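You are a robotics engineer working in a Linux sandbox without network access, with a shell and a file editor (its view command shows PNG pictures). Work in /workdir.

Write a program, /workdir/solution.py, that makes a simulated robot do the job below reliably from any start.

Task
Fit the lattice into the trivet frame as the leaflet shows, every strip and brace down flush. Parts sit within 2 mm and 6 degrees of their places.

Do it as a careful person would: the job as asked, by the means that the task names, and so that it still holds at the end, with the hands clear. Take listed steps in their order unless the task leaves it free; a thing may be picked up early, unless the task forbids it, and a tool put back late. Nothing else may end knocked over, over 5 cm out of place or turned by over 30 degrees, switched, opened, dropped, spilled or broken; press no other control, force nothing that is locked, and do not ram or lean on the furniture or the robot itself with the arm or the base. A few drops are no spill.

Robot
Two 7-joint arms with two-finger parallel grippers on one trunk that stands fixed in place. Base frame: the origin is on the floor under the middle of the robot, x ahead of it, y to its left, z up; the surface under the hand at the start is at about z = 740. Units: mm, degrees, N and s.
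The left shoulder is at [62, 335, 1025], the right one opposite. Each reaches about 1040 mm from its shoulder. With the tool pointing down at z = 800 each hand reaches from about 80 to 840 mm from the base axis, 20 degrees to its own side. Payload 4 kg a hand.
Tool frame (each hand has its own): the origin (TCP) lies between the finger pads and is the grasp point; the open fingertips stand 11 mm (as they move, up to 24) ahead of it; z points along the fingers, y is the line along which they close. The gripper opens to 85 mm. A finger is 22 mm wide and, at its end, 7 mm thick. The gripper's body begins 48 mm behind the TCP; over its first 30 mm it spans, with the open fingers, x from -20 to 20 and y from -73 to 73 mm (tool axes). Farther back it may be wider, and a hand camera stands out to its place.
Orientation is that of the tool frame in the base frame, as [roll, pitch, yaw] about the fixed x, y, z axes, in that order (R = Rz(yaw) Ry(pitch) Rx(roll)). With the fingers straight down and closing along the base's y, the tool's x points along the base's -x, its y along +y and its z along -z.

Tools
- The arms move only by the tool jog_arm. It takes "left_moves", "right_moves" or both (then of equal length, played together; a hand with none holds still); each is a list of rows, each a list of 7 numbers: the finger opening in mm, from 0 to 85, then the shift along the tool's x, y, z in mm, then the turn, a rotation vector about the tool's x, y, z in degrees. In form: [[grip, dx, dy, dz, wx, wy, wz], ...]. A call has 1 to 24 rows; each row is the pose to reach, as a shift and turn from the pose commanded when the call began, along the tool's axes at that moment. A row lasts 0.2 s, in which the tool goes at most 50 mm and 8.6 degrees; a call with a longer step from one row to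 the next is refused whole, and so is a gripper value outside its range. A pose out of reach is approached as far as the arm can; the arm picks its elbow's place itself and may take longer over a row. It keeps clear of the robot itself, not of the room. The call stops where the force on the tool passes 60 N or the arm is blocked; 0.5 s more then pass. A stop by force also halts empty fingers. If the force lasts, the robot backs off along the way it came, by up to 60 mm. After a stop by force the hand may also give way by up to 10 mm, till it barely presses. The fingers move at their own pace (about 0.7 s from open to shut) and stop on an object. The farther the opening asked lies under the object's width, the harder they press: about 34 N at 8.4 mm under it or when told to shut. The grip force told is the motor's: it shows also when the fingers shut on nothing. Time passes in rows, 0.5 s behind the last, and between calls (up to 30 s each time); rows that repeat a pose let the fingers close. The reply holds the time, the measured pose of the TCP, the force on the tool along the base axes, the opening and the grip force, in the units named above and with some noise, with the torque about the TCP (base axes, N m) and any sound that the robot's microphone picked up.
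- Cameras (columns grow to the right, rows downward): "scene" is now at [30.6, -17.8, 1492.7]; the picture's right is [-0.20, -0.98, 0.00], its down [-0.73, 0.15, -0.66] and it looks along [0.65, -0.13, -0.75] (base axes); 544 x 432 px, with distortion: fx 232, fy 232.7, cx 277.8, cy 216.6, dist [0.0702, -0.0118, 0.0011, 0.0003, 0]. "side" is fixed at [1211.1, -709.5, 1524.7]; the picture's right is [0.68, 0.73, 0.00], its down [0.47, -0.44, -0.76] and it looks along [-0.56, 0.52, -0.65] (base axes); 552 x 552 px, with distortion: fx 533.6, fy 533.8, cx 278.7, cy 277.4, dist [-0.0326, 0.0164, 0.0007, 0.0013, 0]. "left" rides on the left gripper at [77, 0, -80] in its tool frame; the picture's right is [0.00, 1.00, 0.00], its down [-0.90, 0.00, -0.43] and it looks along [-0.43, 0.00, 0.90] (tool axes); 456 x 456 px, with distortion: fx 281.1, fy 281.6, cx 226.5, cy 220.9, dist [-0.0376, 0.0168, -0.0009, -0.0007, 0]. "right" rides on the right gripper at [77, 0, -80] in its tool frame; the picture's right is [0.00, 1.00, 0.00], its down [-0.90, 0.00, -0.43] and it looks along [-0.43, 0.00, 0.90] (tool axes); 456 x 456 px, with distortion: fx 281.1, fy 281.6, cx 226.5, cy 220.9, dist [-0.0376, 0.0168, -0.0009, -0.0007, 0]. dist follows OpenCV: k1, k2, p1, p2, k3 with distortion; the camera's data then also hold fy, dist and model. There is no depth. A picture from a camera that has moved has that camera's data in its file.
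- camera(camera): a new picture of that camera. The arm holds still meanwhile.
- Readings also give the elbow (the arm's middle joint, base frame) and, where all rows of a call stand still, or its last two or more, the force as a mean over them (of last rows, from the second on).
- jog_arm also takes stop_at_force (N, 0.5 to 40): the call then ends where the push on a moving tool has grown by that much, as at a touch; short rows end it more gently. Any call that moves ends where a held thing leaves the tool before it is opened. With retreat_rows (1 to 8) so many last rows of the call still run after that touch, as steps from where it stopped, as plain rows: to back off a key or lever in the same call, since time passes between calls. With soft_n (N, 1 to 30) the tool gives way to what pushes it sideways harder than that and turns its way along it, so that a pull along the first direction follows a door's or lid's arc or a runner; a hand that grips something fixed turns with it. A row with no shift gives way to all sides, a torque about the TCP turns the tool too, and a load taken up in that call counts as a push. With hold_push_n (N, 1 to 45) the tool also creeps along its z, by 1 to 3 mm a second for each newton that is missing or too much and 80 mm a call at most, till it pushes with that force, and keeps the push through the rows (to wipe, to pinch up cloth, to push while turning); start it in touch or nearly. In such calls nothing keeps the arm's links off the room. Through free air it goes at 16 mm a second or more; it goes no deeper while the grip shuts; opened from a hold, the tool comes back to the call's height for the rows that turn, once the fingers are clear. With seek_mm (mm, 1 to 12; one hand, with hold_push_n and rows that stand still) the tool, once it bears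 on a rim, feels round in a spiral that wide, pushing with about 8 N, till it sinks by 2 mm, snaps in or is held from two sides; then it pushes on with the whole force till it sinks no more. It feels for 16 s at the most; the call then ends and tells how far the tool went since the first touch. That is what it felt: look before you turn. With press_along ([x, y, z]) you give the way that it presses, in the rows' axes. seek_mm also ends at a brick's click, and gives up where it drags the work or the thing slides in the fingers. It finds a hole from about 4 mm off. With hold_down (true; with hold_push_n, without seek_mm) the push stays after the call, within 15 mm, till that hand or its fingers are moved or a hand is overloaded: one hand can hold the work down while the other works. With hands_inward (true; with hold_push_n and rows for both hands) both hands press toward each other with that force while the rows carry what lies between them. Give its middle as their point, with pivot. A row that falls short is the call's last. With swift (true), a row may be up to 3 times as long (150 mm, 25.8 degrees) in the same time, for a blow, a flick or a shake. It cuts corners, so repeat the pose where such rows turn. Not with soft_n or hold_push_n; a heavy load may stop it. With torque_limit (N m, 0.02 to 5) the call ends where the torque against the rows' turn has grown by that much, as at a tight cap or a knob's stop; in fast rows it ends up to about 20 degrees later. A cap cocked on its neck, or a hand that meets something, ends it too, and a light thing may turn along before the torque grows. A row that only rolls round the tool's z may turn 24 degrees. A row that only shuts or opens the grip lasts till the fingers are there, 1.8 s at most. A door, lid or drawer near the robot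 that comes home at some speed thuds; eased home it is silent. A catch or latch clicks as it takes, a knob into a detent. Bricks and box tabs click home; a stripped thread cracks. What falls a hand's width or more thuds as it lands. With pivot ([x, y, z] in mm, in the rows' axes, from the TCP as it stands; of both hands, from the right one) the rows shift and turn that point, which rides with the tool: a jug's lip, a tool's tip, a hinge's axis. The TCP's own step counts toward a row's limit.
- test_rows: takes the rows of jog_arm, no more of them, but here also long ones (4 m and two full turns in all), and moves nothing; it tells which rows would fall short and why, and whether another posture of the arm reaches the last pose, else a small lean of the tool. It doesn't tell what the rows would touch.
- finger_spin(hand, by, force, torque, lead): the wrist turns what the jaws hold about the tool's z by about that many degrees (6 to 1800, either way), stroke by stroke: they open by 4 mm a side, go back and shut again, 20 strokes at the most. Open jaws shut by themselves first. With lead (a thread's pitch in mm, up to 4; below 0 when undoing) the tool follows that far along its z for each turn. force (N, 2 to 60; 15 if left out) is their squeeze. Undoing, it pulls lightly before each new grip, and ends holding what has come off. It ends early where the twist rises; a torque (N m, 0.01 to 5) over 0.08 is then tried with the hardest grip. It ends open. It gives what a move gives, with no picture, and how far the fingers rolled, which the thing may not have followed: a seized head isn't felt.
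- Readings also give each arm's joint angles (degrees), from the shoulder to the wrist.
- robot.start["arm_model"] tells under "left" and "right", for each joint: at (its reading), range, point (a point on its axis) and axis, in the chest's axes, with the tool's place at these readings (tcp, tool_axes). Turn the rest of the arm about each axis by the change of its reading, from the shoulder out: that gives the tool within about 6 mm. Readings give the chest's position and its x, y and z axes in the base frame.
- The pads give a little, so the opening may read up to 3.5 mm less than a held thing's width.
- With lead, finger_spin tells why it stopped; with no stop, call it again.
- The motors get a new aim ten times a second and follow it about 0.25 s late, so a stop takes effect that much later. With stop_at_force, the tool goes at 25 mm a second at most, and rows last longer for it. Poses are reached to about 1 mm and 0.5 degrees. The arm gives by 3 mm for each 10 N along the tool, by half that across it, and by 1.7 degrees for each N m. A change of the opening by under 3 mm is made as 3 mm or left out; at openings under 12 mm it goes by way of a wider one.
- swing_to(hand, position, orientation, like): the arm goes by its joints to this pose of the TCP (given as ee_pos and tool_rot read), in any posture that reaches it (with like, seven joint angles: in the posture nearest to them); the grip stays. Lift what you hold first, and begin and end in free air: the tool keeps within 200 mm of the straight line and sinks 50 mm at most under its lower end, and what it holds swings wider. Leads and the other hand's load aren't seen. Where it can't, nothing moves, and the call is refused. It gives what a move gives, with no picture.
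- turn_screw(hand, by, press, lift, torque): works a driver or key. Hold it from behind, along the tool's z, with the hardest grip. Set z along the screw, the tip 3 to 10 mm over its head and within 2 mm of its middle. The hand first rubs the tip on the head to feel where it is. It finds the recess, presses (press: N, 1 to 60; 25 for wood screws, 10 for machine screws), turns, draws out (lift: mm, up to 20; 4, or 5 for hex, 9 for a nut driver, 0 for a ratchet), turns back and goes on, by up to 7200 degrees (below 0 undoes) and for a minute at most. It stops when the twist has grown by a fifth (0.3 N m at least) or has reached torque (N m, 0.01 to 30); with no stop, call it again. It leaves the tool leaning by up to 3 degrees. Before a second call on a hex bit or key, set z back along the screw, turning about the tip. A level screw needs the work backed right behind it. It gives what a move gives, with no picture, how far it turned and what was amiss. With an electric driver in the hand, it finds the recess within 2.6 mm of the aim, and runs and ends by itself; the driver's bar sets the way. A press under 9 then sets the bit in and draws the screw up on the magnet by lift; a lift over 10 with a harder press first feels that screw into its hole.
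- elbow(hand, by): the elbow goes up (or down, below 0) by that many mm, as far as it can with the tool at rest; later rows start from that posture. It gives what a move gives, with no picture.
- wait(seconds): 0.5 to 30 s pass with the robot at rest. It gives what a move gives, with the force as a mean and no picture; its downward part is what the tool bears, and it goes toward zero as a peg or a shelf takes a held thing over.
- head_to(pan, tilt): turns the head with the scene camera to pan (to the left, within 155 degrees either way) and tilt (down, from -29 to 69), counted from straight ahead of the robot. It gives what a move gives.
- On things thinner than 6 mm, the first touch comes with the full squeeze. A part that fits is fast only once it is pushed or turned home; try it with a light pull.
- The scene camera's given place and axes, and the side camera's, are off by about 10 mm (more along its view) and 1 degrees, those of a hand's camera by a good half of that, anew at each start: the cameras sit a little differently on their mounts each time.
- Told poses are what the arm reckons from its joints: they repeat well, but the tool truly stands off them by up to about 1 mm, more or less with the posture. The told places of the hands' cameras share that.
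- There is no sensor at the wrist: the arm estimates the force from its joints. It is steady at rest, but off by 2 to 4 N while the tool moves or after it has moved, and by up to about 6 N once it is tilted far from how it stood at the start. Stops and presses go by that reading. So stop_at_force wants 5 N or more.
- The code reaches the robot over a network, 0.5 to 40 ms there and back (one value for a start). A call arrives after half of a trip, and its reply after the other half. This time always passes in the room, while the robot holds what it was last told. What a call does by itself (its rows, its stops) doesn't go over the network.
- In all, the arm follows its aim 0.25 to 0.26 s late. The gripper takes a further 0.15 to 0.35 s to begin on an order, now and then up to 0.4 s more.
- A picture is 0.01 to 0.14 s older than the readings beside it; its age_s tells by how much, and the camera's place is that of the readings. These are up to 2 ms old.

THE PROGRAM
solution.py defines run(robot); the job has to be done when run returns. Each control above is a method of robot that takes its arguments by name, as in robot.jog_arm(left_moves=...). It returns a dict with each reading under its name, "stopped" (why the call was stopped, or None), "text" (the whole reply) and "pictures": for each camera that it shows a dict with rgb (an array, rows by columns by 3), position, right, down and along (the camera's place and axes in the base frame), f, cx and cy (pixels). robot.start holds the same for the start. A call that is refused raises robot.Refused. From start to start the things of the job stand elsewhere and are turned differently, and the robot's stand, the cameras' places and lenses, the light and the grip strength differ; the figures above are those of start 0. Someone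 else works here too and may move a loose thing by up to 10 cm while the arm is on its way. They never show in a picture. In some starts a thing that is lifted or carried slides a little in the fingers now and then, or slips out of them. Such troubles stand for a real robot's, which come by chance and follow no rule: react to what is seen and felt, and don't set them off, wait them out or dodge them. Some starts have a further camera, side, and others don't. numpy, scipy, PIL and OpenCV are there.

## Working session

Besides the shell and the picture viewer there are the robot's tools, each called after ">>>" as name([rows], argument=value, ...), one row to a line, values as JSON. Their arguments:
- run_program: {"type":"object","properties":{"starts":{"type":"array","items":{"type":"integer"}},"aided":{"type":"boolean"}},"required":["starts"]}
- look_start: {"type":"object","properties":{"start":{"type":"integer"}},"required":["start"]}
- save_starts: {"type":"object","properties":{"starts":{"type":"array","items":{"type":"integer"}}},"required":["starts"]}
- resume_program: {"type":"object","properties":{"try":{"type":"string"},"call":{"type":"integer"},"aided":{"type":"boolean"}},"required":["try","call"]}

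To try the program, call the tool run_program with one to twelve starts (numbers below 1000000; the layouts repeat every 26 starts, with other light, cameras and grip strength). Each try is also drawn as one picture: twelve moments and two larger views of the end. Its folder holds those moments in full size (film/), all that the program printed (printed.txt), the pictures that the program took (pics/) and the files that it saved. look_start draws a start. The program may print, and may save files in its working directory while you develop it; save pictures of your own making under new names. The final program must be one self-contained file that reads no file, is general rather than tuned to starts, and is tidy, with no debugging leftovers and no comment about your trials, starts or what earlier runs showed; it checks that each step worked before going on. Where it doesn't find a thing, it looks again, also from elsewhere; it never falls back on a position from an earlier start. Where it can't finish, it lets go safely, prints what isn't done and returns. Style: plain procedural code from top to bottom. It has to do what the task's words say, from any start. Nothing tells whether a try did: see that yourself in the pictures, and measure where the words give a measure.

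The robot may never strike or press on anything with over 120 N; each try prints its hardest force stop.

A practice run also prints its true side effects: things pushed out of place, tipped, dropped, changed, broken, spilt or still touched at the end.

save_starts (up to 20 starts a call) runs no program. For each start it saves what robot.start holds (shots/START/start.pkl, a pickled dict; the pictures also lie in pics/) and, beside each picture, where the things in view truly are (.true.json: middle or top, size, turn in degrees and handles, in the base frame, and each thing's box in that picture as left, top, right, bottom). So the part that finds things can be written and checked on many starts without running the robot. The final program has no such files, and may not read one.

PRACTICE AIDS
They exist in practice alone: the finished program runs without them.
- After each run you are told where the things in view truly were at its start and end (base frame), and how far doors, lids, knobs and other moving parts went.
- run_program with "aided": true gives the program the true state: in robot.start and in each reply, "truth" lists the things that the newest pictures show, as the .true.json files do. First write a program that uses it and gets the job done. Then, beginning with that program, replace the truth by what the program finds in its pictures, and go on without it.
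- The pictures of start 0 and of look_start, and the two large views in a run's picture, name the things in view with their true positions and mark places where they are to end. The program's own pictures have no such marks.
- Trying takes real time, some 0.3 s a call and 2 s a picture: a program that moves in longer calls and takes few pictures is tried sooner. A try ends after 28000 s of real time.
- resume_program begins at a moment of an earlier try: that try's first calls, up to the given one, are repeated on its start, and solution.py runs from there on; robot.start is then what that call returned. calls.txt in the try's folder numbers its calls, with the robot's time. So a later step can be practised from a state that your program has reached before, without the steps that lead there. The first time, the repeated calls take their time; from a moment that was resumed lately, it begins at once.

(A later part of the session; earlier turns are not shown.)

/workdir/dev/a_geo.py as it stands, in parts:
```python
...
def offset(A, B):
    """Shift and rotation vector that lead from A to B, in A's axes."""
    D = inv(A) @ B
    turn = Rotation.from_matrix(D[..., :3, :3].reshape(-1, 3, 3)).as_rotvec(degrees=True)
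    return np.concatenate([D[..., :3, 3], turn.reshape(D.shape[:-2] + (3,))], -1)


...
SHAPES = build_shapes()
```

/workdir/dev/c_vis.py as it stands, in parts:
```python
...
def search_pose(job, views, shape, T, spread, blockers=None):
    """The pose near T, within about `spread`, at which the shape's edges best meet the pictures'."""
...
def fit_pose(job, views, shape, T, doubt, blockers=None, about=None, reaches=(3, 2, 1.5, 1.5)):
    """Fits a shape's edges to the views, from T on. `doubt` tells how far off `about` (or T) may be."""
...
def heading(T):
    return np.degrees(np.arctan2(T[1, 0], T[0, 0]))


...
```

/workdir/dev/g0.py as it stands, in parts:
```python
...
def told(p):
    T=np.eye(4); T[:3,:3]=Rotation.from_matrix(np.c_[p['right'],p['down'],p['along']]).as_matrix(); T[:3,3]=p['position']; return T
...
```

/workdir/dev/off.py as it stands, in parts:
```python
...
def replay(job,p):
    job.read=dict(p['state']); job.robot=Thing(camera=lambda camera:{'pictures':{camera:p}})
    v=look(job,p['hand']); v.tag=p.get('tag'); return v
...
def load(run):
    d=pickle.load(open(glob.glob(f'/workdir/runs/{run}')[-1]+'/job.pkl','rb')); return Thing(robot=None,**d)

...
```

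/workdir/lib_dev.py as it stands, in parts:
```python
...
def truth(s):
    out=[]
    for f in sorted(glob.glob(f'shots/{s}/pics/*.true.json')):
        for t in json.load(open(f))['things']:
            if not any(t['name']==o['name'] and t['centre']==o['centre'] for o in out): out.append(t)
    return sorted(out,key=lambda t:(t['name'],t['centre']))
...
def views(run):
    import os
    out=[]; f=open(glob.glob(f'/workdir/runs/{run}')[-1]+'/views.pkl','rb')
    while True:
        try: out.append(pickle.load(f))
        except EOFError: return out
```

```bash
cd /workdir && cat dev/d_scan.py dev/dbg.py dev/x2.py dev/off.py lib_dev.py
```

```text
# ---------------------------------------------------------------- getting to know the bench

EYE = np.array([77.0, 0.0, -80.0])
AIM = unit(np.array([-0.23, 0.0, 1.0]))


def effort(job, hand, T):
    """A rough measure, in mm, of the way from where the hand is to each of the poses T."""
    here = tool_pose(job, hand)
    twist = posture(job, hand, T)[3] - SIDE[hand] * job.read[hand + "_joint angles"][6]
    return norm(T[..., :3, 3] - here[:3, 3], axis=-1) + 200 * norm(T[..., :3, 2] - here[:3, 2], axis=-1) + 2 * np.abs(twist)


def look_at(job, hand, target, distance, direction=-UP, facing=None):
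    """Takes a picture of `target` from about that distance and direction; None if the hand can't get there."""
    leans = np.arange(-48, 49, 8)
    stances = grid([0], [0], [0], leans, leans, np.arange(-180, 180, 15))
    stances = stances[norm(stances[:, 3:5], axis=1) < 50]
    T = from_stance(stances)
    T[:, :3, 3] = target - T[:, :3, :3] @ (EYE + distance * AIM)
    cost = 900 * norm(T[:, :3, :3] @ AIM - unit(direction), axis=1) + 0.3 * effort(job, hand, T)
    if facing is not None:
        cost += 3 * np.abs((stances[:, 5] - facing + 180) % 360 - 180)
    order = np.argsort(cost)
    T = T[order[room_in_joints(job, hand, T[order]) > 2]][:400]
    T = T[clearance(arm_boxes(job, hand, T, job.opening[hand]), surroundings(job, hand), 20.0) > 15]
    for goal in T[:30:6]:
        poses = plan_route(job, hand, goal)
        if poses is not None:
            follow(job, hand, poses)
            return look(job, hand)
    return None


def overview(job):
    """Pictures all round from high above the bench."""
    for hand in HANDS:
        here = tool_pose(job, hand)
        slide(job, hand, raised(here, max(0.0, 1060 - here[2, 3])))
    views = []
    for hand in sorted(HANDS, key=lambda hand: SIDE[hand] * job.read[hand + "_ee_pos"][1]):
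        way = SIDE[hand] * np.sign(job.read[hand + "_joint angles"][6])
        for x, y, twist in ((560, 230, 135), (600, 200, 45), (600, 170, -45), (580, 290, -135)):
            travel(job, hand, from_stance(np.array([x, SIDE[hand] * y, 1060, 0, 0, -SIDE[hand] * 20 - way * twist])))
            views.append(look(job, hand))
    return views


def park(job, hand):
    """Takes a hand out to its own side, where it is in nobody's way."""
    if SIDE[hand] * job.read[hand + "_ee_pos"][1] < 510 or job.read[hand + "_ee_pos"][2] < 940:
        stances = grid([520], [SIDE[hand] * 540], [960], [0], [0], np.arange(-180, 180, 20))
        T = from_stance(stances)
        T = T[room_in_joints(job, hand, T, 100) > 0]
        travel(job, hand, T[effort(job, hand, T).argmin()])


def calibrate(job, views):
    """Finds the frame and the leaflet, and by the frame how the cameras truly sit on the hands."""
    found = [(view, find_frame(job, [view])) for view in views]
    log('over', [fit and round(fit.support, 2) for _, fit in found])
    found = [(view, fit) for view, fit in found if fit and fit.support > 0.85]
    solve_mounts(job, *zip(*found))
    job.mount_doubt = 3.0
    job.leaflet, score = find_leaflet(job, views)
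    log('leaflet', score, job.leaflet[:3, 3], heading(job.leaflet))
    close = []
    for hand in HANDS:
        park(job, OTHER[hand])
        s = SIDE[hand]
        for facing, direction in ((90 * s, (0.3, -0.6 * s, -1)), (0, (0, 0, -1)), (-90 * s, (0.2, 0, -1)), (180, (0.7, -0.2 * s, -1))):
            close.append(look_at(job, hand, job.frame[:3, 3] + RIM * UP, 230, np.array(direction), facing))
    found += [(view, find_frame(job, [view])) for view in close if view]
    log('close', [fit and round(fit.support, 2) for _, fit in found])
    found = [(view, fit) for view, fit in found if fit and fit.support > 0.85]
    misses = solve_mounts(job, *zip(*found))
    job.mount_doubt = 0.0
    log('mount', misses, offset(np.eye(4), job.mount['left']), offset(np.eye(4), job.mount['right']), job.frame[:3, 3], heading(job.frame))


def survey(job):
    """Pictures from above of all the bench within reach."""
    views = []
    for hand in HANDS[::-1]:
        park(job, OTHER[hand])
        for row, y in enumerate(SIDE[hand] * np.array([70, 210, 350, 490])):
            for x in (520, 660, 800)[::(-1) ** row]:
                views.append(look_at(job, hand, np.array([x, y, job.bench]), 260))
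    return [view for view in views if view]


import pickle, time
np.set_printoptions(suppress=True, linewidth=220, precision=2)
_LOG = open('log.txt', 'w')
_N = [0]
def log(*a):
    print(*a, file=_LOG, flush=True)
def keep(p):
    with open('views.pkl', 'ab') as f:
        pickle.dump(p, f)
    _N[0] += 1
    return _N[0] - 1
_look = look
def look(job, hand):
    v = _look(job, hand)
    p = dict(v.picture); p['hand'] = hand; p['tag'] = getattr(job, 'tag', ''); p['state'] = {k: x for k, x in job.read.items() if k not in ('arm_model', 'text')}
    v.n = keep(p)
    return v
def save_job(job, name='job.pkl'):
    pickle.dump({k: v for k, v in vars(job).items() if k != 'robot'}, open(name, 'wb'))
def brief(job, h):
    r = job.read
    return f"t={r['clock']} p={r[h+'_ee_pos']} r={r[h+'_tool_rot']} F={r[h+'_contact_force']} M={r[h+'_wrist_torque']} w={r[h+'_grip_width']} ff={r[h+'_finger_force']}"


def new_job(robot):
    job = Thing(robot=robot, read={}, frame=None, leaflet=None, boards=[], loose=[], slots=[], bench=BENCH,
                mount={h: np.eye(4) for h in HANDS}, mount_doubt=10.0,
                held={h: None for h in HANDS}, opening={h: 85.0 for h in HANDS}, random=np.random.default_rng(0),
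                shoulder={h: np.array([60.0, 330.0 * SIDE[h], 1025.0]) for h in HANDS})
    take_readings(job, robot.start)
    job.eye = {h: inv(tool_pose(job, h)) @ told_pose(robot.start['pictures'][h]) for h in HANDS}
    job.aim = {h: tool_pose(job, h) for h in HANDS}
    return job
def run(robot):
    job=new_job(robot); job.tag='over'
    views=overview(job); job.tag='cal'
    calibrate(job,views)
    save_job(job)
    job.tag='survey'
    log(len(survey(job)))
import sys,pickle,time,glob
sys.path.insert(0,'/workdir')
import os; os.chdir('/workdir')
import lib_dev
from lib_dev import sheet
for f in sorted(glob.glob('/workdir/dev/[a-h]_*.py')): exec(compile(open(f).read(),f,'exec'))
np.set_printoptions(suppress=True,linewidth=200,precision=2)
def log(*a): print(*a)
def blank(read):
    job = Thing(robot=None, read=dict(read), frame=None, leaflet=None, boards=[], loose=[], slots=[], bench=BENCH, mount={h:np.eye(4) for h in HANDS}, mount_doubt=10.0,
                held={h: None for h in HANDS}, opening={h: 85.0 for h in HANDS}, random=np.random.default_rng(0),
                shoulder={h: np.array([60.0, 330.0 * SIDE[h], 1025.0]) for h in HANDS})
    job.aim={h:tool_pose(job,h) for h in HANDS}
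    return job
def replay(job,p):
    job.read=dict(p['state']); job.robot=Thing(camera=lambda camera:{'pictures':{camera:p}})
    v=look(job,p['hand']); v.tag=p.get('tag'); return v
def draw(job,view,items,sc=2,crop=None):
    im=cv2.resize(view.picture['rgb'],None,fx=sc,fy=sc,interpolation=cv2.INTER_CUBIC)
    for it in items:
        shape,T=it[:2]; col=it[2] if len(it)>2 else (0,255,255)
        s=seen_edges(job,view,SHAPES[shape] if isinstance(shape,str) else shape,T)
        if len(s.points)==0: continue
        for u in edge_geometry(s,T)[0]: cv2.circle(im,(int((u[0]+.5)*sc),int((u[1]+.5)*sc)),1 if sc>1.5 else 0,col,-1)
    return im
def drawboxes(job,view,B,im,sc,col=(255,0,255)):
    eye=inv(camera_pose(job,view))
    for b in B:
        for ax in range(3):
            for s1 in (-1,1):
                for s2 in (-1,1):
                    o=b[3]+s1*b[4,(ax+1)%3]*b[(ax+1)%3]+s2*b[4,(ax+2)%3]*b[(ax+2)%3]
                    Q=apply(eye,o+np.linspace(-1,1,8)[:,None]*b[4,ax]*b[ax]); Q=Q[Q[:,2]>15]
                    if len(Q)>1: cv2.polylines(im,[np.clip((pixels(view,Q)+.5)*sc,-5000,5000).astype(np.int32)],False,col,1)
    return im
def load(run):
    d=pickle.load(open(glob.glob(f'/workdir/runs/{run}')[-1]+'/job.pkl','rb')); return Thing(robot=None,**d)

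def eye_of(start):
    st=lib_dev.start(start) if isinstance(start,int) else start; j=blank(st); return {h:inv(tool_pose(j,h))@told_pose(st['pictures'][h]) for h in HANDS}
import json,glob,pickle,numpy as np
def truth(s):
    out=[]
    for f in sorted(glob.glob(f'shots/{s}/pics/*.true.json')):
        for t in json.load(open(f))['things']:
            if not any(t['name']==o['name'] and t['centre']==o['centre'] for o in out): out.append(t)
    return sorted(out,key=lambda t:(t['name'],t['centre']))
def start(s): return pickle.load(open(f'shots/{s}/start.pkl','rb'))
import cv2
def proj(p,P):
    P=np.asarray(P,float); d=P-p['position']
    x=d@p['right']/(d@p['along']); y=d@p['down']/(d@p['along'])
    k1,k2,p1,p2,k3=p['dist']; r=x*x+y*y; f=1+k1*r+k2*r*r+k3*r**3
    return np.stack([p['cx']+p['f']*(x*f+2*p1*x*y+p2*(r+2*x*x)),p['cy']+p['fy']*(y*f+p1*(r+2*y*y)+2*p2*x*y)],-1)
def warp(p,o,u,v,w,h,s=1):
    U,V=np.meshgrid(np.arange(int(w*s))/s,np.arange(int(h*s))/s)
    P=np.array(o)+U[...,None]*np.array(u)+V[...,None]*np.array(v)
    m=proj(p,P).astype(np.float32)
    return cv2.remap(p['rgb'],m[...,0],m[...,1],cv2.INTER_CUBIC)
def sheet(ims,n=3,sc=1.0,name='v.png',labels=None):
    out=[]
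    for i,im in enumerate(ims):
        im=cv2.resize(np.ascontiguousarray(im),None,fx=sc,fy=sc,interpolation=cv2.INTER_CUBIC)
        if im.ndim==2: im=np.dstack([im]*3)
        cv2.putText(im,str(labels[i] if labels else i),(5,22),0,.7,(255,0,0),2); out.append(im)
    H=max(o.shape[0] for o in out); W=max(o.shape[1] for o in out)
    out=[np.pad(o,((0,H-o.shape[0]),(0,W-o.shape[1]),(0,0))) for o in out]
    while len(out)%n: out.append(out[0]*0)
    cv2.imwrite(name,np.vstack([np.hstack(out[i:i+n]) for i in range(0,len(out),n)])[...,::-1])
def views(run):
    import os
    out=[]; f=open(glob.glob(f'/workdir/runs/{run}')[-1]+'/views.pkl','rb')
    while True:
        try: out.append(pickle.load(f))
        except EOFError: return out
```

```bash
cd /workdir && cat dev/x21.py dev/x3.py dev/mock.py dev/t4.py; ls runs; for s in 26 27 29 40 43 46 51; do cat runs/014_start$s/log.txt; done; ls runs/014_start26; cat runs/014_start26/pics/*right.json | head -60
```

```text
def new_job(robot):
    job = Thing(robot=robot, read={}, frame=None, leaflet=None, boards=[], loose=[], slots=[], bench=BENCH,
                mount={h: np.eye(4) for h in HANDS}, mount_doubt=10.0,
                held={h: None for h in HANDS}, opening={h: 85.0 for h in HANDS}, random=np.random.default_rng(0),
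                shoulder={h: np.array([60.0, 330.0 * SIDE[h], 1025.0]) for h in HANDS})
    take_readings(job, robot.start)
    job.eye = {'left':np.array([[0.0011279462879841085, -0.9027268515135877, -0.4302126907629946, 75.86619209258208], [0.9999992959908963, 0.0008597162157692322, 0.0008178665780851102, 1.099999999999966], [-0.0003684492945142789, -0.43021331039891486, 0.9027271856993806, -76.73252828736611], [0.0, 0.0, 0.0, 1.0]]),'right':np.array([[0.0005068513962980096, -0.9021681029859379, -0.43138434957287963, 77.60000000000002], [0.9999989561625422, -0.00012642491264918562, 0.0014393368499742453, -0.7000000000000455], [-0.0013530615242119796, -0.43138462880762896, 0.9021670971904352, -80.19999999999982], [0.0, 0.0, 0.0, 1.0]])}
    job.aim = {h: tool_pose(job, h) for h in HANDS}
    return job
def park(job,h):
    travel(job,h,from_stance(np.array([560,SIDE[h]*420,1000,0,0,SIDE[h]*60.])))
def restore(robot):
    job=new_job(robot)
    job.mount={'left':np.array([[0.9998993284241374, -0.013134186686684281, -0.005368999631050876, -1.731334976172203], [0.01314908289918831, 0.9999097691585236, 0.0027486651775721683, -3.9503423352541573], [0.005332413700114858, -0.002818985886351623, 0.9999818091758986, -17.545230571864458], [0.0, 0.0, 0.0, 1.0]]),'right':np.array([[0.9998900611131007, -0.01479418650228291, 0.0009988658446195497, -2.225554976529751], [0.014794904101285318, 0.9998902938564177, -0.000714887656016934, 3.000040394140877], [-0.0009881800815884857, 0.000729587186444969, 0.9999992456010474, 7.795036965905526], [0.0, 0.0, 0.0, 1.0]])}
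    job.frame=np.array([[0.9697984497408549, 0.24390770155990252, 0.0, 659.1779091727777], [-0.24390770155990252, 0.9697984497408549, -0.0, -63.922993787753825], [-0.0, 0.0, 1.0, 739.7227189460457], [0.0, 0.0, 0.0, 1.0]])@pose(turn=(0,0,90)); job.leaflet=np.array([[0.9999151585918944, -0.013025959394478762, 0.0, 481.615487040992], [0.013025959394478762, 0.9999151585918944, 0.0, -70.96233848367638], [0.0, 0.0, 1.0, 739.9167902521101], [0.0, 0.0, 0.0, 1.0]]); job.bench=739.7227189460457; job.mount_doubt=0.0
    return job
def grip(u,depth,lean=0,flip=1,width=6):
    G=pose((u,0,9-depth),(0,lean,0))@pose(turn=(0,0,0 if flip>0 else 180))@pose(turn=(180,0,0))
    return G@pose((0,0,-fingertip(width)))
def best(job,h,Ts):
    Ts=np.array(Ts); r=room_in_joints(job,h,Ts); return int(np.argmax(r))
def lattice(job): return np.vstack([placed(job.frame@s.pose,SHAPES[s.kind]['solid']) for s in job.slots if s.filled]+[boxes()])
def measure(job,h,slot,tag='',quiet=False):
    v=look(job,h); part=job.held[h]; sh=SHAPES[part.kind]
    P=search_pose(job,[v],sh,v.tool@part.pose,(.7,.3,1,.2,2,.2))
    f=fit_pose(job,[v],sh,P,(3,2,3,.5,4,1),about=v.tool@part.pose)
    B=np.vstack([grown(placed(f.pose,sh['solid']),1),grown(lattice(job),.3)])
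    F=search_pose(job,[v],SHAPES['frame'],job.frame,(1,1,.3,.05,.05,.5),B)
    g=fit_pose(job,[v],SHAPES['frame'],F,(3,3,.3,.05,.05,1),blockers=B,about=job.frame)
    part.pose=inv(v.tool)@f.pose
    e=offset(g.pose@slot,f.pose); L=HALF[part.kind][0]
    ends=apply(inv(g.pose@slot)@f.pose,[(L,0,-9),(-L,0,-9)])-[(L,0,-9),(-L,0,-9)]
    if not quiet: log(tag,v.n,'ends',ends[0],ends[1],'slip',offset(part.nominal,part.pose)[[0,2,4]],'%.2f'%f.support,'frame',offset(job.frame,g.pose)[[0,1,5]],'%.2f'%g.support,'F',job.read[h+'_contact_force'])
    job.frame=pose(np.r_[g.pose[:2,3],job.bench],(0,0,heading(g.pose)))
    return g.pose@slot,ends,v
def pick(job,h,kind,P,u=0,depth=12,w=22):
    Gs=[grip(u*f,depth,0,f) for f in (1,-1)]
    G=Gs[best(job,h,[P@g for g in Gs])]
    job.opening[h]=w; travel(job,h,raised(P@G,60))
    slide(job,h,P@G,10); set_opening(job,h,0)
    job.held[h]=Thing(kind=kind,pose=inv(G),nominal=inv(G))
    slide(job,h,raised(job.aim[h],70),10)
    return G
def hover(job,h,slot,G):
    cands=[slot,slot@pose(turn=(0,0,180))]
    slot=cands[best(job,h,[job.frame@s@G for s in cands])]
    travel(job,h,raised(job.frame@slot@G,60)); measure(job,h,slot,'high')
    return slot
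def at(job,h,S,x=0,y=0,z=0,pitch=0,yaw=0): return S@pose((x,y,z),(0,pitch,yaw))@inv(job.held[h].pose)
def run(robot):
    job=restore(robot); h='right'; rng=np.random.default_rng(1)
    G=grip(0,12,0,1); job.opening[h]=0
    job.held[h]=Thing(kind='bearer',pose=inv(G)@pose((-1,0,-.7),(0,.5,0)),nominal=inv(G))
    slot=min([pose((0,0,19),(0,0,a)) for a in (0,180)],key=lambda s:norm(offset(job.frame@s@G,job.aim[h])[3:]))
    measure(job,h,slot,'high')
    for trial in range(7):
        slide(job,h,at(job,h,job.frame@slot,z=25),10); correct_aim(job,h)
        S,e,v=measure(job,h,slot,'---hover')
        d=rng.normal(0,(.5,.6,.25))*(trial>0); log('offset',d)
        S=S@pose((d[0],d[1],0),(0,0,d[2]))
        H=job.held[h].pose.copy()
        def T(x,y,z,yaw=0): return S@pose((x,y,z),(0,0,yaw))@inv(H)
        slide(job,h,T(0,0,20),3); measure(job,h,slot,'above')
        z=16
        slide(job,h,T(0,0,z),3); _,e,v=measure(job,h,slot,'touch')
        for k in range(3):
            if e[:,2].max()<17.0: break
            jog(job,h,[T(x,y,z) for x in (0,1,-1) for y in (1,2,1,0,-1,-2,-1,0)][:23]+[T(0,0,z)])
            _,e,v=measure(job,h,slot,'wiggled'); z-=.7
        if e[:,2].max()<17.3:
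            for z in (11,4,-1):
                slide(job,h,at(job,h,job.frame@slot,z=z),3); _,e,v=measure(job,h,slot,'down%d'%z)
            if trial==0:
                S=job.frame@slot
                for x in (1,2,-1,-2): slide(job,h,at(job,h,S,x=x,z=2),3); measure(job,h,slot,'x%d'%x)
                for y in (1,2,-1,-2): slide(job,h,at(job,h,S,y=y,z=2),3); measure(job,h,slot,'y%d'%y)
                slide(job,h,at(job,h,job.frame@slot,z=2),3)
class Mock:
    class Refused(Exception): pass
    def __init__(s,start):
        s.start=start; s.read={k:v for k,v in start.items() if k!='pictures'}; s.job=blank(start)
        s.T={h:tool_pose(s.job,h) for h in HANDS}; s.calls=0; s.rows=0
        s.tw={h:SIDE[h]*start[h+'_joint angles'][6] for h in HANDS}
    def jog_arm(s,left_moves=None,right_moves=None,**kw):
        s.calls+=1
        for h,rows in (('left',left_moves),('right',right_moves)):
            if not rows: continue
            rows=np.array(rows); s.rows+=len(rows); P=nudged(s.T[h],rows[:,1:])
            d=offset(np.concatenate([s.T[h][None],P[:-1]]),P)
            assert len(rows)<=24 and norm(d[:,:3],axis=1).max()<=50 and norm(d[:,3:],axis=1).max()<=8.6
            s.tw[h]=np.unwrap(np.r_[s.tw[h],posture(s.job,h,P)[3]],period=360)[-1]
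            s.T[h]=P[-1]; s.read[h+'_ee_pos']=P[-1][:3,3].tolist(); s.read[h+'_tool_rot']=Rotation.from_matrix(P[-1][:3,:3]).as_euler('xyz',degrees=True).tolist()
            s.read[h+'_joint angles']=[0]*6+[SIDE[h]*s.tw[h]]; s.read[h+'_grip_width']=rows[-1,0]
        return dict(s.read,stopped=None)
    def camera(s,camera):
        p=dict(s.start['pictures'][camera]); T=s.T[camera]
        p.update(position=apply(T,[77,0,-80]),right=T[:3,1],down=T[:3,:3]@unit(np.array([-.9,0,-.43])),along=T[:3,:3]@unit(np.array([-.43,0,.9])))
        return {'pictures':{camera:p}}
exec(open('/workdir/dev/off.py').read()); exec(open('/workdir/dev/mock.py').read())
def scene(s):
    job=blank(lib_dev.start(s)); job.robot=Mock(lib_dev.start(s)); job.eye=eye_of(s)
    tr=lib_dev.truth(s); f=[t for t in tr if t['name']=='trivet frame'][0]
    job.frame=pose(f['centre'][:2]+[740],(0,0,f['yaw']))
    l=[t for t in tr if t['name']=='trivet leaflet']
    y=l[0]['centre'][1] if l else f['centre'][1]
    job.leaflet=pose((765,y,740),(0,0,180)) if s==14 else pose((540 if s==25 else 490,y,740))
    return job
if __name__=='__main__':
  for s in (0,7,14,19,25):
    job=scene(s); t=time.time(); L=job.leaflet; job.leaflet=None
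    try:
        overview(job); job.leaflet=L; V=survey(job); print(s,len(V),job.robot.calls,job.robot.rows,round(time.time()-t,1))
        print([int(np.degrees(np.arccos(-(v.tool[:3,:3]@AIM)[2]))) for v in V])
    except Trouble as e: print(s,e)
003_start0
004_start0
005_start0
006_start14
006_start4
007_start21
008_start21
009_start21
010_start21
011_start21
012_start21
013_start21
014_start26
014_start27
014_start29
014_start33
014_start40
014_start43
014_start46
014_start51
over [None, None, None, None, np.float64(0.99), np.float64(1.0), np.float64(1.0), np.float64(1.0)]
leaflet 0.7751331877976168 [ 486.74 -148.97  739.99] 1.308896071955027
close [np.float64(0.99), np.float64(1.0), np.float64(1.0), np.float64(1.0), np.float64(0.98), np.float64(0.98), np.float64(0.98), np.float64(0.98), np.float64(1.0), np.float64(1.0), np.float64(0.99), np.float64(1.0)]
mount [5.62 7.13 4.26 1.9  1.2  1.3  0.9  0.84 5.5  6.46 4.37 3.33] [-2.8   4.04  6.95  0.31 -0.02  0.47] [ 2.34  3.8   1.31  0.31  0.79 -0.23] [ 754.77 -129.29  739.76] -12.793115815581833
24
over [None, None, np.float64(1.0), np.float64(1.0), None, None, np.float64(1.0), np.float64(1.0)]
leaflet 0.7937132856153306 [478.38  24.26 740.02] 0.8491191057068485
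close [np.float64(1.0), np.float64(1.0), np.float64(1.0), np.float64(1.0), np.float64(0.98), np.float64(1.0), np.float64(0.99), np.float64(0.99), np.float64(0.98), np.float64(0.99), np.float64(0.99), np.float64(1.0)]
mount [10.2  14.47 10.39  5.38  2.37  1.19  2.06  1.41  1.56  1.22  1.05  1.58] [ 2.93 -1.91  1.08  0.88 -0.31  0.14] [-1.97 -2.12 -2.35  0.5  -0.09  0.48] [780.08  18.48 740.51] 7.073037720328103
24
over [None, None, np.float64(0.96), None, np.float64(1.0), np.float64(0.97), np.float64(0.99), np.float64(0.99)]
leaflet 0.7924767330964101 [ 495.61 -123.42  740.3 ] 0.0423466665186501
close [np.float64(0.96), np.float64(1.0), np.float64(0.97), np.float64(0.99), np.float64(0.99), np.float64(0.96), np.float64(1.0), np.float64(0.99), np.float64(0.98), np.float64(0.99), np.float64(1.0), np.float64(0.99), np.float64(0.95)]
mount [19.62  3.59  5.86  6.46  3.43  1.86  1.79  0.75  1.14  4.22  2.86  2.83  3.52] [-0.23  3.09 19.52 -0.73  0.18  0.09] [-0.69 -6.43  3.82 -0.68  0.69 -0.46] [ 711.36 -117.81  738.34] -12.768672112282607
24
over [np.float64(0.99), np.float64(1.0), np.float64(0.97), np.float64(1.0), np.float64(0.99), np.float64(1.0), np.float64(1.0), np.float64(1.0)]
leaflet 0.8042740671526 [766.24  28.09 739.93] -179.42755339842503
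close [np.float64(0.99), np.float64(1.0), np.float64(0.97), np.float64(1.0), np.float64(0.99), np.float64(1.0), np.float64(1.0), np.float64(1.0), np.float64(0.98), np.float64(1.0), np.float64(1.0), np.float64(1.0), np.float64(0.99), np.float64(1.0), np.float64(1.0), np.float64(1.0)]
mount [5.25 5.34 6.9  6.03 6.23 4.66 3.47 5.48 5.19 8.66 7.19 4.78 3.37 4.59 2.48 3.37] [-5.58 -1.95  2.74 -0.11 -0.83  0.78] [ 0.44  2.37 -2.06 -0.26  0.53 -0.3 ] [564.32   6.36 737.99] -2.261475832400895
24
over [None, None, np.float64(1.0), None, np.float64(1.0), np.float64(1.0), np.float64(1.0), np.float64(0.99)]
leaflet 0.7859792208420389 [489.05 -62.8  740.4 ] -1.5095074690511379
close [np.float64(1.0), np.float64(1.0), np.float64(1.0), np.float64(1.0), np.float64(0.99), np.float64(0.97), np.float64(1.0), np.float64(1.0), np.float64(1.0), np.float64(1.0), np.float64(1.0), np.float64(0.99), np.float64(0.99)]
mount [ 6.92 18.18 16.77 18.22  7.63  2.19  1.12  3.43  3.22  1.49  3.09  1.52  1.82] [-0.6  -2.38  9.57  0.17 -0.09 -0.22] [ 2.33 -2.09 15.85 -0.24  0.26 -0.14] [766.04 -76.91 738.2 ] -24.2324503580549
24
over [None, None, np.float64(1.0), None, None, None, np.float64(1.0), np.float64(0.76)]
leaflet 0.794375181423811 [ 485.69 -123.7   739.75] 2.3732334646389313
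close [np.float64(1.0), np.float64(1.0), np.float64(1.0), np.float64(1.0), np.float64(1.0), np.float64(1.0), np.float64(0.98), np.float64(1.0), np.float64(1.0), np.float64(1.0)]
mount [12.53 17.99  1.64  2.39  1.95  1.64  2.25  2.72  1.52  1.77] [ -4.31  -1.4  -15.32   0.01   0.53  -0.51] [ 7.6   0.88 -1.98 -0.41  0.55 -0.25] [796.43 -32.19 739.27] 13.107352532609706
24
over [np.float64(1.0), np.float64(1.0), np.float64(1.0), np.float64(1.0), np.float64(0.92), np.float64(1.0), None, None]
leaflet 0.766731590551599 [538.27 -66.16 739.7 ] 1.3532822597280658
close [np.float64(1.0), np.float64(1.0), np.float64(1.0), np.float64(1.0), np.float64(0.92), np.float64(1.0), np.float64(1.0), np.float64(1.0), np.float64(1.0), np.float64(0.97), np.float64(1.0), np.float64(1.0), np.float64(1.0), np.float64(0.98)]
mount [11.82 10.99 18.87  9.17  2.96  7.78  1.22  1.14  1.19  1.68  3.93  5.43  5.17  3.77] [ 1.77  0.45 -6.25  0.   -0.26  0.76] [  4.41   3.72 -10.56   0.28   0.06   1.26] [708.91 -91.11 739.97] 5.813874122896759
24
calls.txt
film
film.png
job.pkl
log.txt
pics
printed.txt
solution.py
views.pkl
{"position": [386.9, -281.8, 1160.1], "right": [0.0026, 1.0, -0.0012], "down": [0.9027, -0.0018, 0.4303], "along": [0.4303, -0.0023, -0.9027], "f": 281.1, "cx": 226.5, "cy": 220.9, "fy": 281.6, "dist": [-0.0376, 0.0168, -0.0009, -0.0007, 0], "model": "radial", "age_s": 0.02}{"position": [489.5, -197.5, 1139.6], "right": [0.4222, 0.9065, -0.0074], "down": [0.8199, -0.3783, 0.4296], "along": [0.3867, -0.1875, -0.9029], "f": 281.1, "cx": 226.5, "cy": 220.9, "fy": 281.6, "dist": [-0.0376, 0.0168, -0.0009, -0.0007, 0], "model": "radial", "age_s": 0.042}{"position": [632.8, -129.8, 1140.4], "right": [0.9061, -0.4231, -0.0025], "down": [-0.3811, -0.8188, 0.4294], "along": [-0.1836, -0.3881, -0.9032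], "f": 281.1, "cx": 226.5, "cy": 220.9, "fy": 281.6, "dist": [-0.0376, 0.0168, -0.0009, -0.0007, 0], "model": "radial", "age_s": 0.022}{"position": [670.3, -202.1, 1141.0], "right": [-0.423, -0.9061, -0.0024], "down": [-0.8193, 0.3814, 0.4281], "along": [-0.387, 0.1831, -0.9037], "f": 281.1, "cx": 226.5, "cy": 220.9, "fy": 281.6, "dist": [-0.0376, 0.0168, -0.0009, -0.0007, 0], "model": "radial", "age_s": 0.035}{"position": [547.4, -361.2, 1139.6], "right": [-0.9073, 0.4206, 0.0001], "down": [0.3792, 0.818, 0.4325], "along": [0.1818, 0.3925, -0.9016], "f": 281.1, "cx": 226.5, "cy": 220.9, "fy": 281.6, "dist": [-0.0376, 0.0168, -0.0009, -0.0007, 0], "model": "radial", "age_s": 0.025}{"position": [696.4, -241.3, 960.8], "right": [-0.9616, 0.0384, -0.2719], "down": [-0.1505, 0.7543, 0.639], "along": [0.2296, 0.6553, -0.7196], "f": 281.1, "cx": 226.5, "cy": 220.9, "fy": 281.6, "dist": [-0.0376, 0.0168, -0.0009, -0.0007, 0], "model": "radial", "age_s": 0.047}{"position": [743.3, -129.6, 997.6], "right": [0.0043, -1.0, -0.0006], "down": [-0.9856, -0.0044, 0.1685], "along": [-0.1686, -0.0002, -0.9856], "f": 281.1, "cx": 226.5, "cy": 220.9, "fy": 281.6, "dist": [-0.0376, 0.0168, -0.0009, -0.0007, 0], "model": "radial", "age_s": 0.045}{"position": [722.4, -142.5, 996.0], "right": [0.9905, -0.0224, 0.1355], "down": [-0.0437, -0.9867, 0.1565], "along": [0.1302, -0.161, -0.9784], "f": 281.1, "cx": 226.5, "cy": 220.9, "fy": 281.6, "dist": [-0.0376, 0.0168, -0.0009, -0.0007, 0], "model": "radial", "age_s": 0.021}{"position": [615.5, -159.1, 949.6], "right": [-0.0271, 0.9903, 0.1364], "down": [0.6484, -0.0865, 0.7564], "along": [0.7608, 0.109, -0.6398], "f": 281.1, "cx": 226.5, "cy": 220.9, "fy": 281.6, "dist": [-0.0376, 0.0168, -0.0009, -0.0007, 0], "model": "radial", "age_s": 0.02}{"position":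 [513.9, -64.9, 999.7], "right": [0.7089, 0.7054, -0.0017], "down": [0.6841, -0.6869, 0.2454], "along": [0.1719, -0.1751, -0.9695], "f": 281.1, "cx": 226.5, "cy": 220.9, "fy": 281.6, "dist": [-0.0376, 0.0168, -0.0009, -0.0007, 0], "model": "radial", "age_s": 0.042}{"position": [659.6, -82.5, 999.3], "right": [1.0, -0.0002, -0.0005], "down": [-0.0002, -0.9854, 0.1705], "along": [-0.0005, -0.1705, -0.9854], "f": 281.1, "cx": 226.5, "cy": 220.9, "fy": 281.6, "dist": [-0.0376, 0.0168, -0.0009, -0.0007, 0], "model": "radial", "age_s": 0.023}{"position": [805.1, -63.6, 1000.3], "right": [0.7081, -0.7061, -0.0006], "down": [-0.6842, -0.6866, 0.2458], "along": [-0.174, -0.1737, -0.9693], "f": 281.1, "cx": 226.5, "cy": 220.9, "fy": 281.6, "dist": [-0.0376, 0.0168, -0.0009, -0.0007, 0], "model": "radial", "age_s": 0.044}{"position": [805.0, -204.3, 1000.1], "right": [0.7087, -0.7055, -0.0004], "down": [-0.6841, -0.6872, 0.2445], "along": [-0.1728, -0.1731, -0.9696], "f": 281.1, "cx": 226.5, "cy": 220.9, "fy": 281.6, "dist": [-0.0376, 0.0168, -0.0009, -0.0007, 0], "model": "radial", "age_s": 0.019}{"position": [665.1, -203.6, 999.9], "right": [0.7087, -0.7055, 0.0008], "down": [-0.6841, -0.687, 0.245], "along": [-0.1723, -0.1742, -0.9695], "f": 281.1, "cx": 226.5, "cy": 220.9, "fy": 281.6, "dist": [-0.0376, 0.0168, -0.0009, -0.0007, 0], "model": "radial", "age_s": 0.025}{"position": [513.8, -204.9, 999.6], "right": [0.7061, 0.7081, 0.0032], "down": [0.6854, -0.6846, 0.2484], "along": [0.178, -0.1731, -0.9686], "f": 281.1, "cx": 226.5, "cy": 220.9, "fy": 281.6, "dist": [-0.0376, 0.0168, -0.0009, -0.0007, 0], "model": "radial", "age_s": 0.034}{"position": [513.8, -344.8, 999.6], "right": [0.7077, 0.7065, -0.0025], "down": [0.6858, -0.6862, 0.2423], "along": [0.1696, -0.1733, -0.9702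], "f": 281.1, "cx": 226.5, "cy": 220.9, "fy": 281.6, "dist": [-0.0376, 0.0168, -0.0009, -0.0007, 0], "model": "radial", "age_s": 0.04}{"position": [654.7, -344.4, 1000.5], "right": [0.7076, 0.7067, -0.0035], "down": [0.6864, -0.686, 0.2415], "along": [0.1683, -0.1733, -0.9704], "f": 281.1, "cx": 226.5, "cy": 220.9, "fy": 281.6, "dist": [-0.0376, 0.0168, -0.0009, -0.0007, 0], "model": "radial", "age_s": 0.02}{"position": [805.8, -344.2, 1000.5], "right": [0.7058, -0.7085, 0.0047], "down": [-0.6874, -0.6833, 0.2461], "along": [-0.1711, -0.1769, -0.9693], "f": 281.1, "cx": 226.5, "cy": 220.9, "fy": 281.6, "dist": [-0.0376, 0.0168, -0.0009, -0.0007, 0], "model": "radial", "age_s": 0.028}{"position": [786.6, -489.4, 1000.2], "right": [0.0011, -1.0, 0.0009], "down": [-0.986, -0.0009, 0.1668], "along": [-0.1668, -0.0011, -0.986], "f": 281.1, "cx": 226.5, "cy": 220.9, "fy": 281.6, "dist": [-0.0376, 0.0168, -0.0009, -0.0007, 0], "model": "radial", "age_s": 0.033}{"position": [646.9, -489.3, 999.7], "right": [0.002, -1.0, 0.0022], "down": [-0.986, -0.0016, 0.1667], "along": [-0.1667, -0.0025, -0.986], "f": 281.1, "cx": 226.5, "cy": 220.9, "fy": 281.6, "dist": [-0.0376, 0.0168, -0.0009, -0.0007, 0], "model": "radial", "age_s": 0.042}{"position": [506.9, -488.6, 998.9], "right": [0.002, -1.0, 0.0021], "down": [-0.986, -0.0016, 0.1664], "along": [-0.1664, -0.0024, -0.986], "f": 281.1, "cx": 226.5, "cy": 220.9, "fy": 281.6, "dist": [-0.0376, 0.0168, -0.0009, -0.0007, 0], "model": "radial", "age_s": 0.038}
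```

View /workdir/start0/pics/000_side.png

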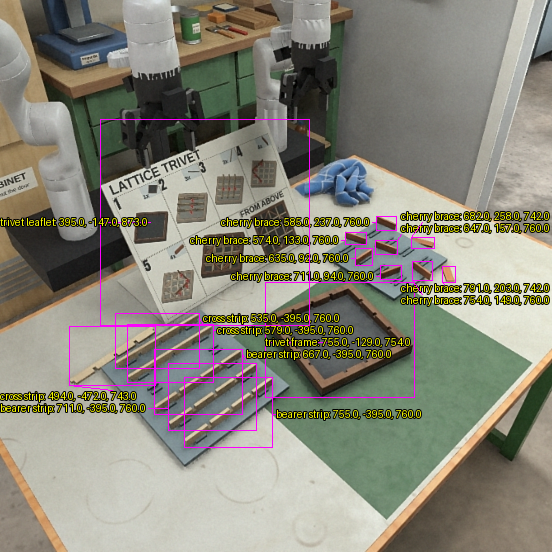

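```bash
cd /workdir && cat > dev/t7.py <<'EOF'
exec(open('/workdir/dev/off.py').read())
for s in [int(a) for a in sys.argv[1:]]:
    run=f'014_start{s}'; job=load(run); P=lib_dev.views(run)
    tr=[t for t in lib_dev.truth(s%26) if t['name']=='trivet frame'][0]
    print('==',s,tr['centre'],tr['yaw'],job.frame[:3,3],heading(job.frame), {h:(P[i]['f'],P[i]['fy'],P[i]['cx']) for i,h in ((0,P[0]['hand']),(4,P[4]['hand']))})
    for i,p in enumerate(P):
        v=replay(job,p)
        T=search_pose(job,[v],SHAPES['frame'],job.frame,(2,2,2,.3,.3,.5))
        f=fit_pose(job,[v],SHAPES['frame'],T,(9,9,9,2,2,4))
        if f.count>250: print(i,p['hand'][0],p['tag'],f.count,'%.2f'%f.support,offset(job.frame,f.pose),'sd',np.sqrt(np.diag(inv(f.firmness))),'d',int(norm(v.told[:3,3]-job.frame[:3,3])),p['age_s'])
EOF
python3 dev/t7.py 27 43 40
```

```text
== 27 [780.0, 19.0, 754.0] 7.0 [780.08  18.48 740.51] 7.073037720328103 {'left': (281.1, 281.6, 226.5), 'right': (281.1, 281.6, 226.5)}
0 l over 321 1.00 [-1.19 -1.39  0.29 -0.09  0.21  0.01] sd [0.97 0.65 1.23 0.38 0.29 0.17] d 526 0.021
2 l over 302 1.00 [ 1.18 -0.7  -1.87 -0.37 -0.26  0.05] sd [0.34 0.78 1.66 0.45 0.66 0.12] d 453 0.049
3 l over 385 1.00 [-1.55  0.74 -1.12  0.13  0.11 -0.04] sd [0.7  1.37 1.33 0.28 0.32 0.22] d 575 0.046
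4 r over 285 1.00 [ 0.78 -0.95 -1.33 -0.13  0.01 -0.1 ] sd [1.67 0.55 1.89 0.46 0.4  0.2 ] d 539 0.043
6 r over 298 1.00 [ 1.85 -1.24 -0.56 -0.14 -0.18 -0.1 ] sd [0.37 0.58 0.95 0.34 0.53 0.14] d 469 0.028
7 r over 401 1.00 [ 0.66 -3.45 -1.24 -0.45  0.08 -0.12] sd [1.18 1.46 1.51 0.28 0.31 0.23] d 597 0.038
8 l cal 564 0.98 [0.45 0.55 0.39 0.19 0.03 0.04] sd [0.07 0.08 0.13 0.08 0.11 0.05] d 253 0.043
9 l cal 600 0.99 [ 0.39 -0.08 -0.55 -0.03 -0.16  0.03] sd [0.06 0.07 0.11 0.13 0.14 0.04] d 258 0.051
10 l cal 595 0.99 [ 0.26 -0.56 -0.45 -0.36 -0.16  0.01] sd [0.06 0.06 0.11 0.13 0.13 0.04] d 257 0.025
11 l cal 572 0.99 [-0.24  0.12 -0.49 -0.1   0.15 -0.03] sd [0.09 0.07 0.12 0.1  0.07 0.05] d 252 0.043
12 r cal 573 0.98 [ 0.22 -0.6  -0.24 -0.12 -0.03 -0.12] sd [0.07 0.08 0.13 0.08 0.1  0.05] d 253 0.044
13 r cal 594 0.99 [ 0.48 -0.13  0.22 -0.09 -0.15 -0.06] sd [0.06 0.07 0.11 0.14 0.14 0.04] d 257 0.039
14 r cal 591 0.99 [ 0.22  0.06 -0.14  0.04 -0.01 -0.08] sd [0.07 0.07 0.12 0.14 0.13 0.04] d 256 0.037
15 r cal 574 0.99 [-0.48  0.14 -0.32  0.03  0.16  0.  ] sd [0.1  0.07 0.12 0.1  0.07 0.05] d 252 0.045
18 r survey 381 0.99 [ 0.9   0.17  0.21  0.1  -0.13 -0.05] sd [0.09 0.08 0.17 0.13 0.24 0.06] d 273 0.047
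29 l survey 264 1.00 [ 0.09 -1.08  0.1  -0.42 -0.45 -0.03] sd [0.31 0.31 0.78 0.68 0.53 0.09] d 294 0.046
30 l survey 497 0.99 [ 0.46 -0.58 -0.72 -0.39 -0.21  0.04] sd [0.07 0.06 0.14 0.13 0.17 0.05] d 265 0.039
== 43 [765.0, -78.0, 754.0] -114.0 [766.04 -76.91 738.2 ] -24.2324503580549 {'left': (281.1, 281.6, 226.5), 'right': (281.1, 281.6, 226.5)}
2 l over 280 1.00 [-1.38  0.89 -1.19  0.3   0.12  0.09] sd [0.5  0.64 0.96 0.32 0.46 0.14] d 499 0.103
3 l over 359 0.98 [-2.8  -0.67 -1.21  0.12  0.37 -0.05] sd [2.08 1.7  1.97 0.34 0.32 0.27] d 633 0.116
4 r over 523 1.00 [1.29 0.58 0.76 0.36 0.18 0.14] sd [0.43 0.46 0.74 0.19 0.21 0.1 ] d 502 0.097
5 r over 255 1.00 [ 0.39 -0.86 -1.9   0.22 -0.49  0.1 ] sd [0.42 0.45 1.61 0.89 0.65 0.1 ] d 427 0.11
6 r over 322 1.00 [-0.9  -0.26 -2.5   0.53  0.15  0.07] sd [0.28 0.5  1.25 0.43 0.53 0.12] d 432 0.091
7 r over 475 0.99 [-0.56  1.24 -1.57  0.27  0.06  0.13] sd [0.26 0.67 0.66 0.22 0.29 0.16] d 538 0.094
8 l cal 520 0.96 [-0.4  -0.85  0.03  0.24  0.19 -0.02] sd [0.08 0.08 0.14 0.09 0.1  0.05] d 255 0.097
9 l cal 564 1.00 [-0.25 -0.33  0.17  0.26  0.14  0.04] sd [0.06 0.06 0.1  0.12 0.12 0.04] d 259 0.098
10 l cal 564 1.00 [-0.15 -1.39 -0.68  0.25  0.11  0.07] sd [0.06 0.06 0.1  0.12 0.12 0.04] d 260 0.088
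11 l cal 523 1.00 [-0.48 -1.3  -0.41  0.07  0.1   0.03] sd [0.09 0.07 0.11 0.1  0.07 0.05] d 255 0.089
12 r cal 503 1.00 [-0.29  0.47 -0.64  0.15  0.03  0.03] sd [0.07 0.09 0.12 0.08 0.1  0.05] d 256 0.107
13 r cal 551 1.00 [ 0.1  -0.98 -1.28  0.07 -0.03 -0.  ] sd [0.06 0.06 0.1  0.13 0.13 0.04] d 260 0.107
14 r cal 547 1.00 [ 0.4  -0.16 -0.66  0.17 -0.02  0.03] sd [0.06 0.06 0.11 0.12 0.13 0.04] d 260 0.108
15 r cal 512 0.99 [ 0.65  0.75 -0.52  0.08  0.07  0.01] sd [0.09 0.08 0.12 0.09 0.08 0.06] d 255 0.098
16 r survey 296 1.00 [ 0.49 -0.13 -0.02  0.24 -0.04  0.07] sd [0.43 0.14 0.44 0.22 0.15 0.09] d 363 0.113
17 r survey 382 0.96 [ 0.52 -0.55 -0.57  0.23 -0.18  0.  ] sd [0.1  0.08 0.15 0.16 0.14 0.06] d 280 0.102
18 r survey 600 1.00 [ 0.29 -0.9  -1.35  0.05 -0.09  0.1 ] sd [0.06 0.06 0.1  0.11 0.11 0.04] d 263 0.111
== 40 [564.0, 7.0, 754.0] -2.0 [564.32   6.36 737.99] -2.261475832400895 {'right': (281.1, 281.6, 226.5), 'left': (281.1, 281.6, 226.5)}
0 r over 295 0.99 [0.34 0.48 1.23 0.25 0.1  0.29] sd [0.48 0.47 1.27 0.43 0.61 0.17] d 457 0.099
1 r over 275 0.99 [-0.13 -1.62  0.45 -0.28 -0.19  0.15] sd [0.51 0.33 1.63 0.57 0.91 0.14] d 429 0.086
2 r over 556 0.97 [-2.66 -0.78  0.4  -0.18  0.3   0.19] sd [0.24 0.38 0.6  0.21 0.26 0.11] d 465 0.093
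3 r over 367 0.99 [-1.85  1.6   1.86  0.05  0.04  0.09] sd [0.3  0.72 0.7  0.28 0.4  0.25] d 544 0.113
4 l over 320 0.99 [-0.22 -2.82  0.74 -0.34 -0.13 -0.3 ] sd [0.36 0.33 1.02 0.4  0.53 0.14] d 452 0.094
5 l over 297 1.00 [ 1.39  2.69 -0.68  0.05 -0.25 -0.33] sd [0.36 0.24 1.16 0.41 0.71 0.11] d 426 0.104
6 l over 600 0.99 [-3.18  4.41 -0.72  0.34  0.04 -0.35] sd [0.16 0.29 0.46 0.17 0.22 0.08] d 459 0.1
7 l over 422 0.99 [-5.92 -1.73 -0.1  -0.19  0.06 -0.31] sd [0.2  0.61 0.59 0.27 0.32 0.18] d 536 0.087
8 l cal 539 0.99 [-2.14  0.09 -0.95  0.01  0.21 -0.36] sd [0.08 0.08 0.13 0.08 0.1  0.05] d 255 0.087
9 l cal 594 0.99 [-0.12  3.5  -0.33  0.22  0.07 -0.17] sd [0.06 0.06 0.11 0.12 0.13 0.04] d 259 0.105
10 l cal 592 1.00 [ 2.91  0.21  0.31  0.12 -0.29 -0.15] sd [0.07 0.06 0.12 0.13 0.11 0.04] d 259 0.089
11 l cal 554 1.00 [ 0.4  -1.82  0.27 -0.13 -0.08 -0.36] sd [0.09 0.06 0.11 0.1  0.06 0.04] d 255 0.106
12 r cal 530 0.99 [-1.39  0.55  0.71  0.13  0.18  0.25] sd [0.07 0.08 0.13 0.07 0.1  0.05] d 255 0.095
13 r cal 585 1.00 [-1.82 -0.41  0.5  -0.22  0.36  0.09] sd [0.06 0.06 0.11 0.12 0.13 0.04] d 260 0.103
14 r cal 574 1.00 [ 0.05 -0.93  0.83 -0.31 -0.01  0.04] sd [0.07 0.06 0.12 0.12 0.11 0.04] d 259 0.111
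15 r cal 556 0.99 [-0.02  0.84  1.35 -0.02 -0.09  0.11] sd [0.09 0.06 0.11 0.1  0.07 0.04] d 255 0.085
16 r survey 413 1.00 [ 0.21  0.1   0.77 -0.06 -0.31  0.18] sd [0.07 0.09 0.17 0.13 0.19 0.06] d 274 0.112
28 l survey 456 1.00 [ 0.96 -1.42 -0.08 -0.3  -0.35 -0.23] sd [0.07 0.07 0.14 0.13 0.15 0.05] d 271 0.092
29 l survey 256 1.00 [ 1.89  0.93 -0.91  0.39 -0.35 -0.18] sd [0.29 0.32 0.87 0.69 0.57 0.08] d 287 0.103
```

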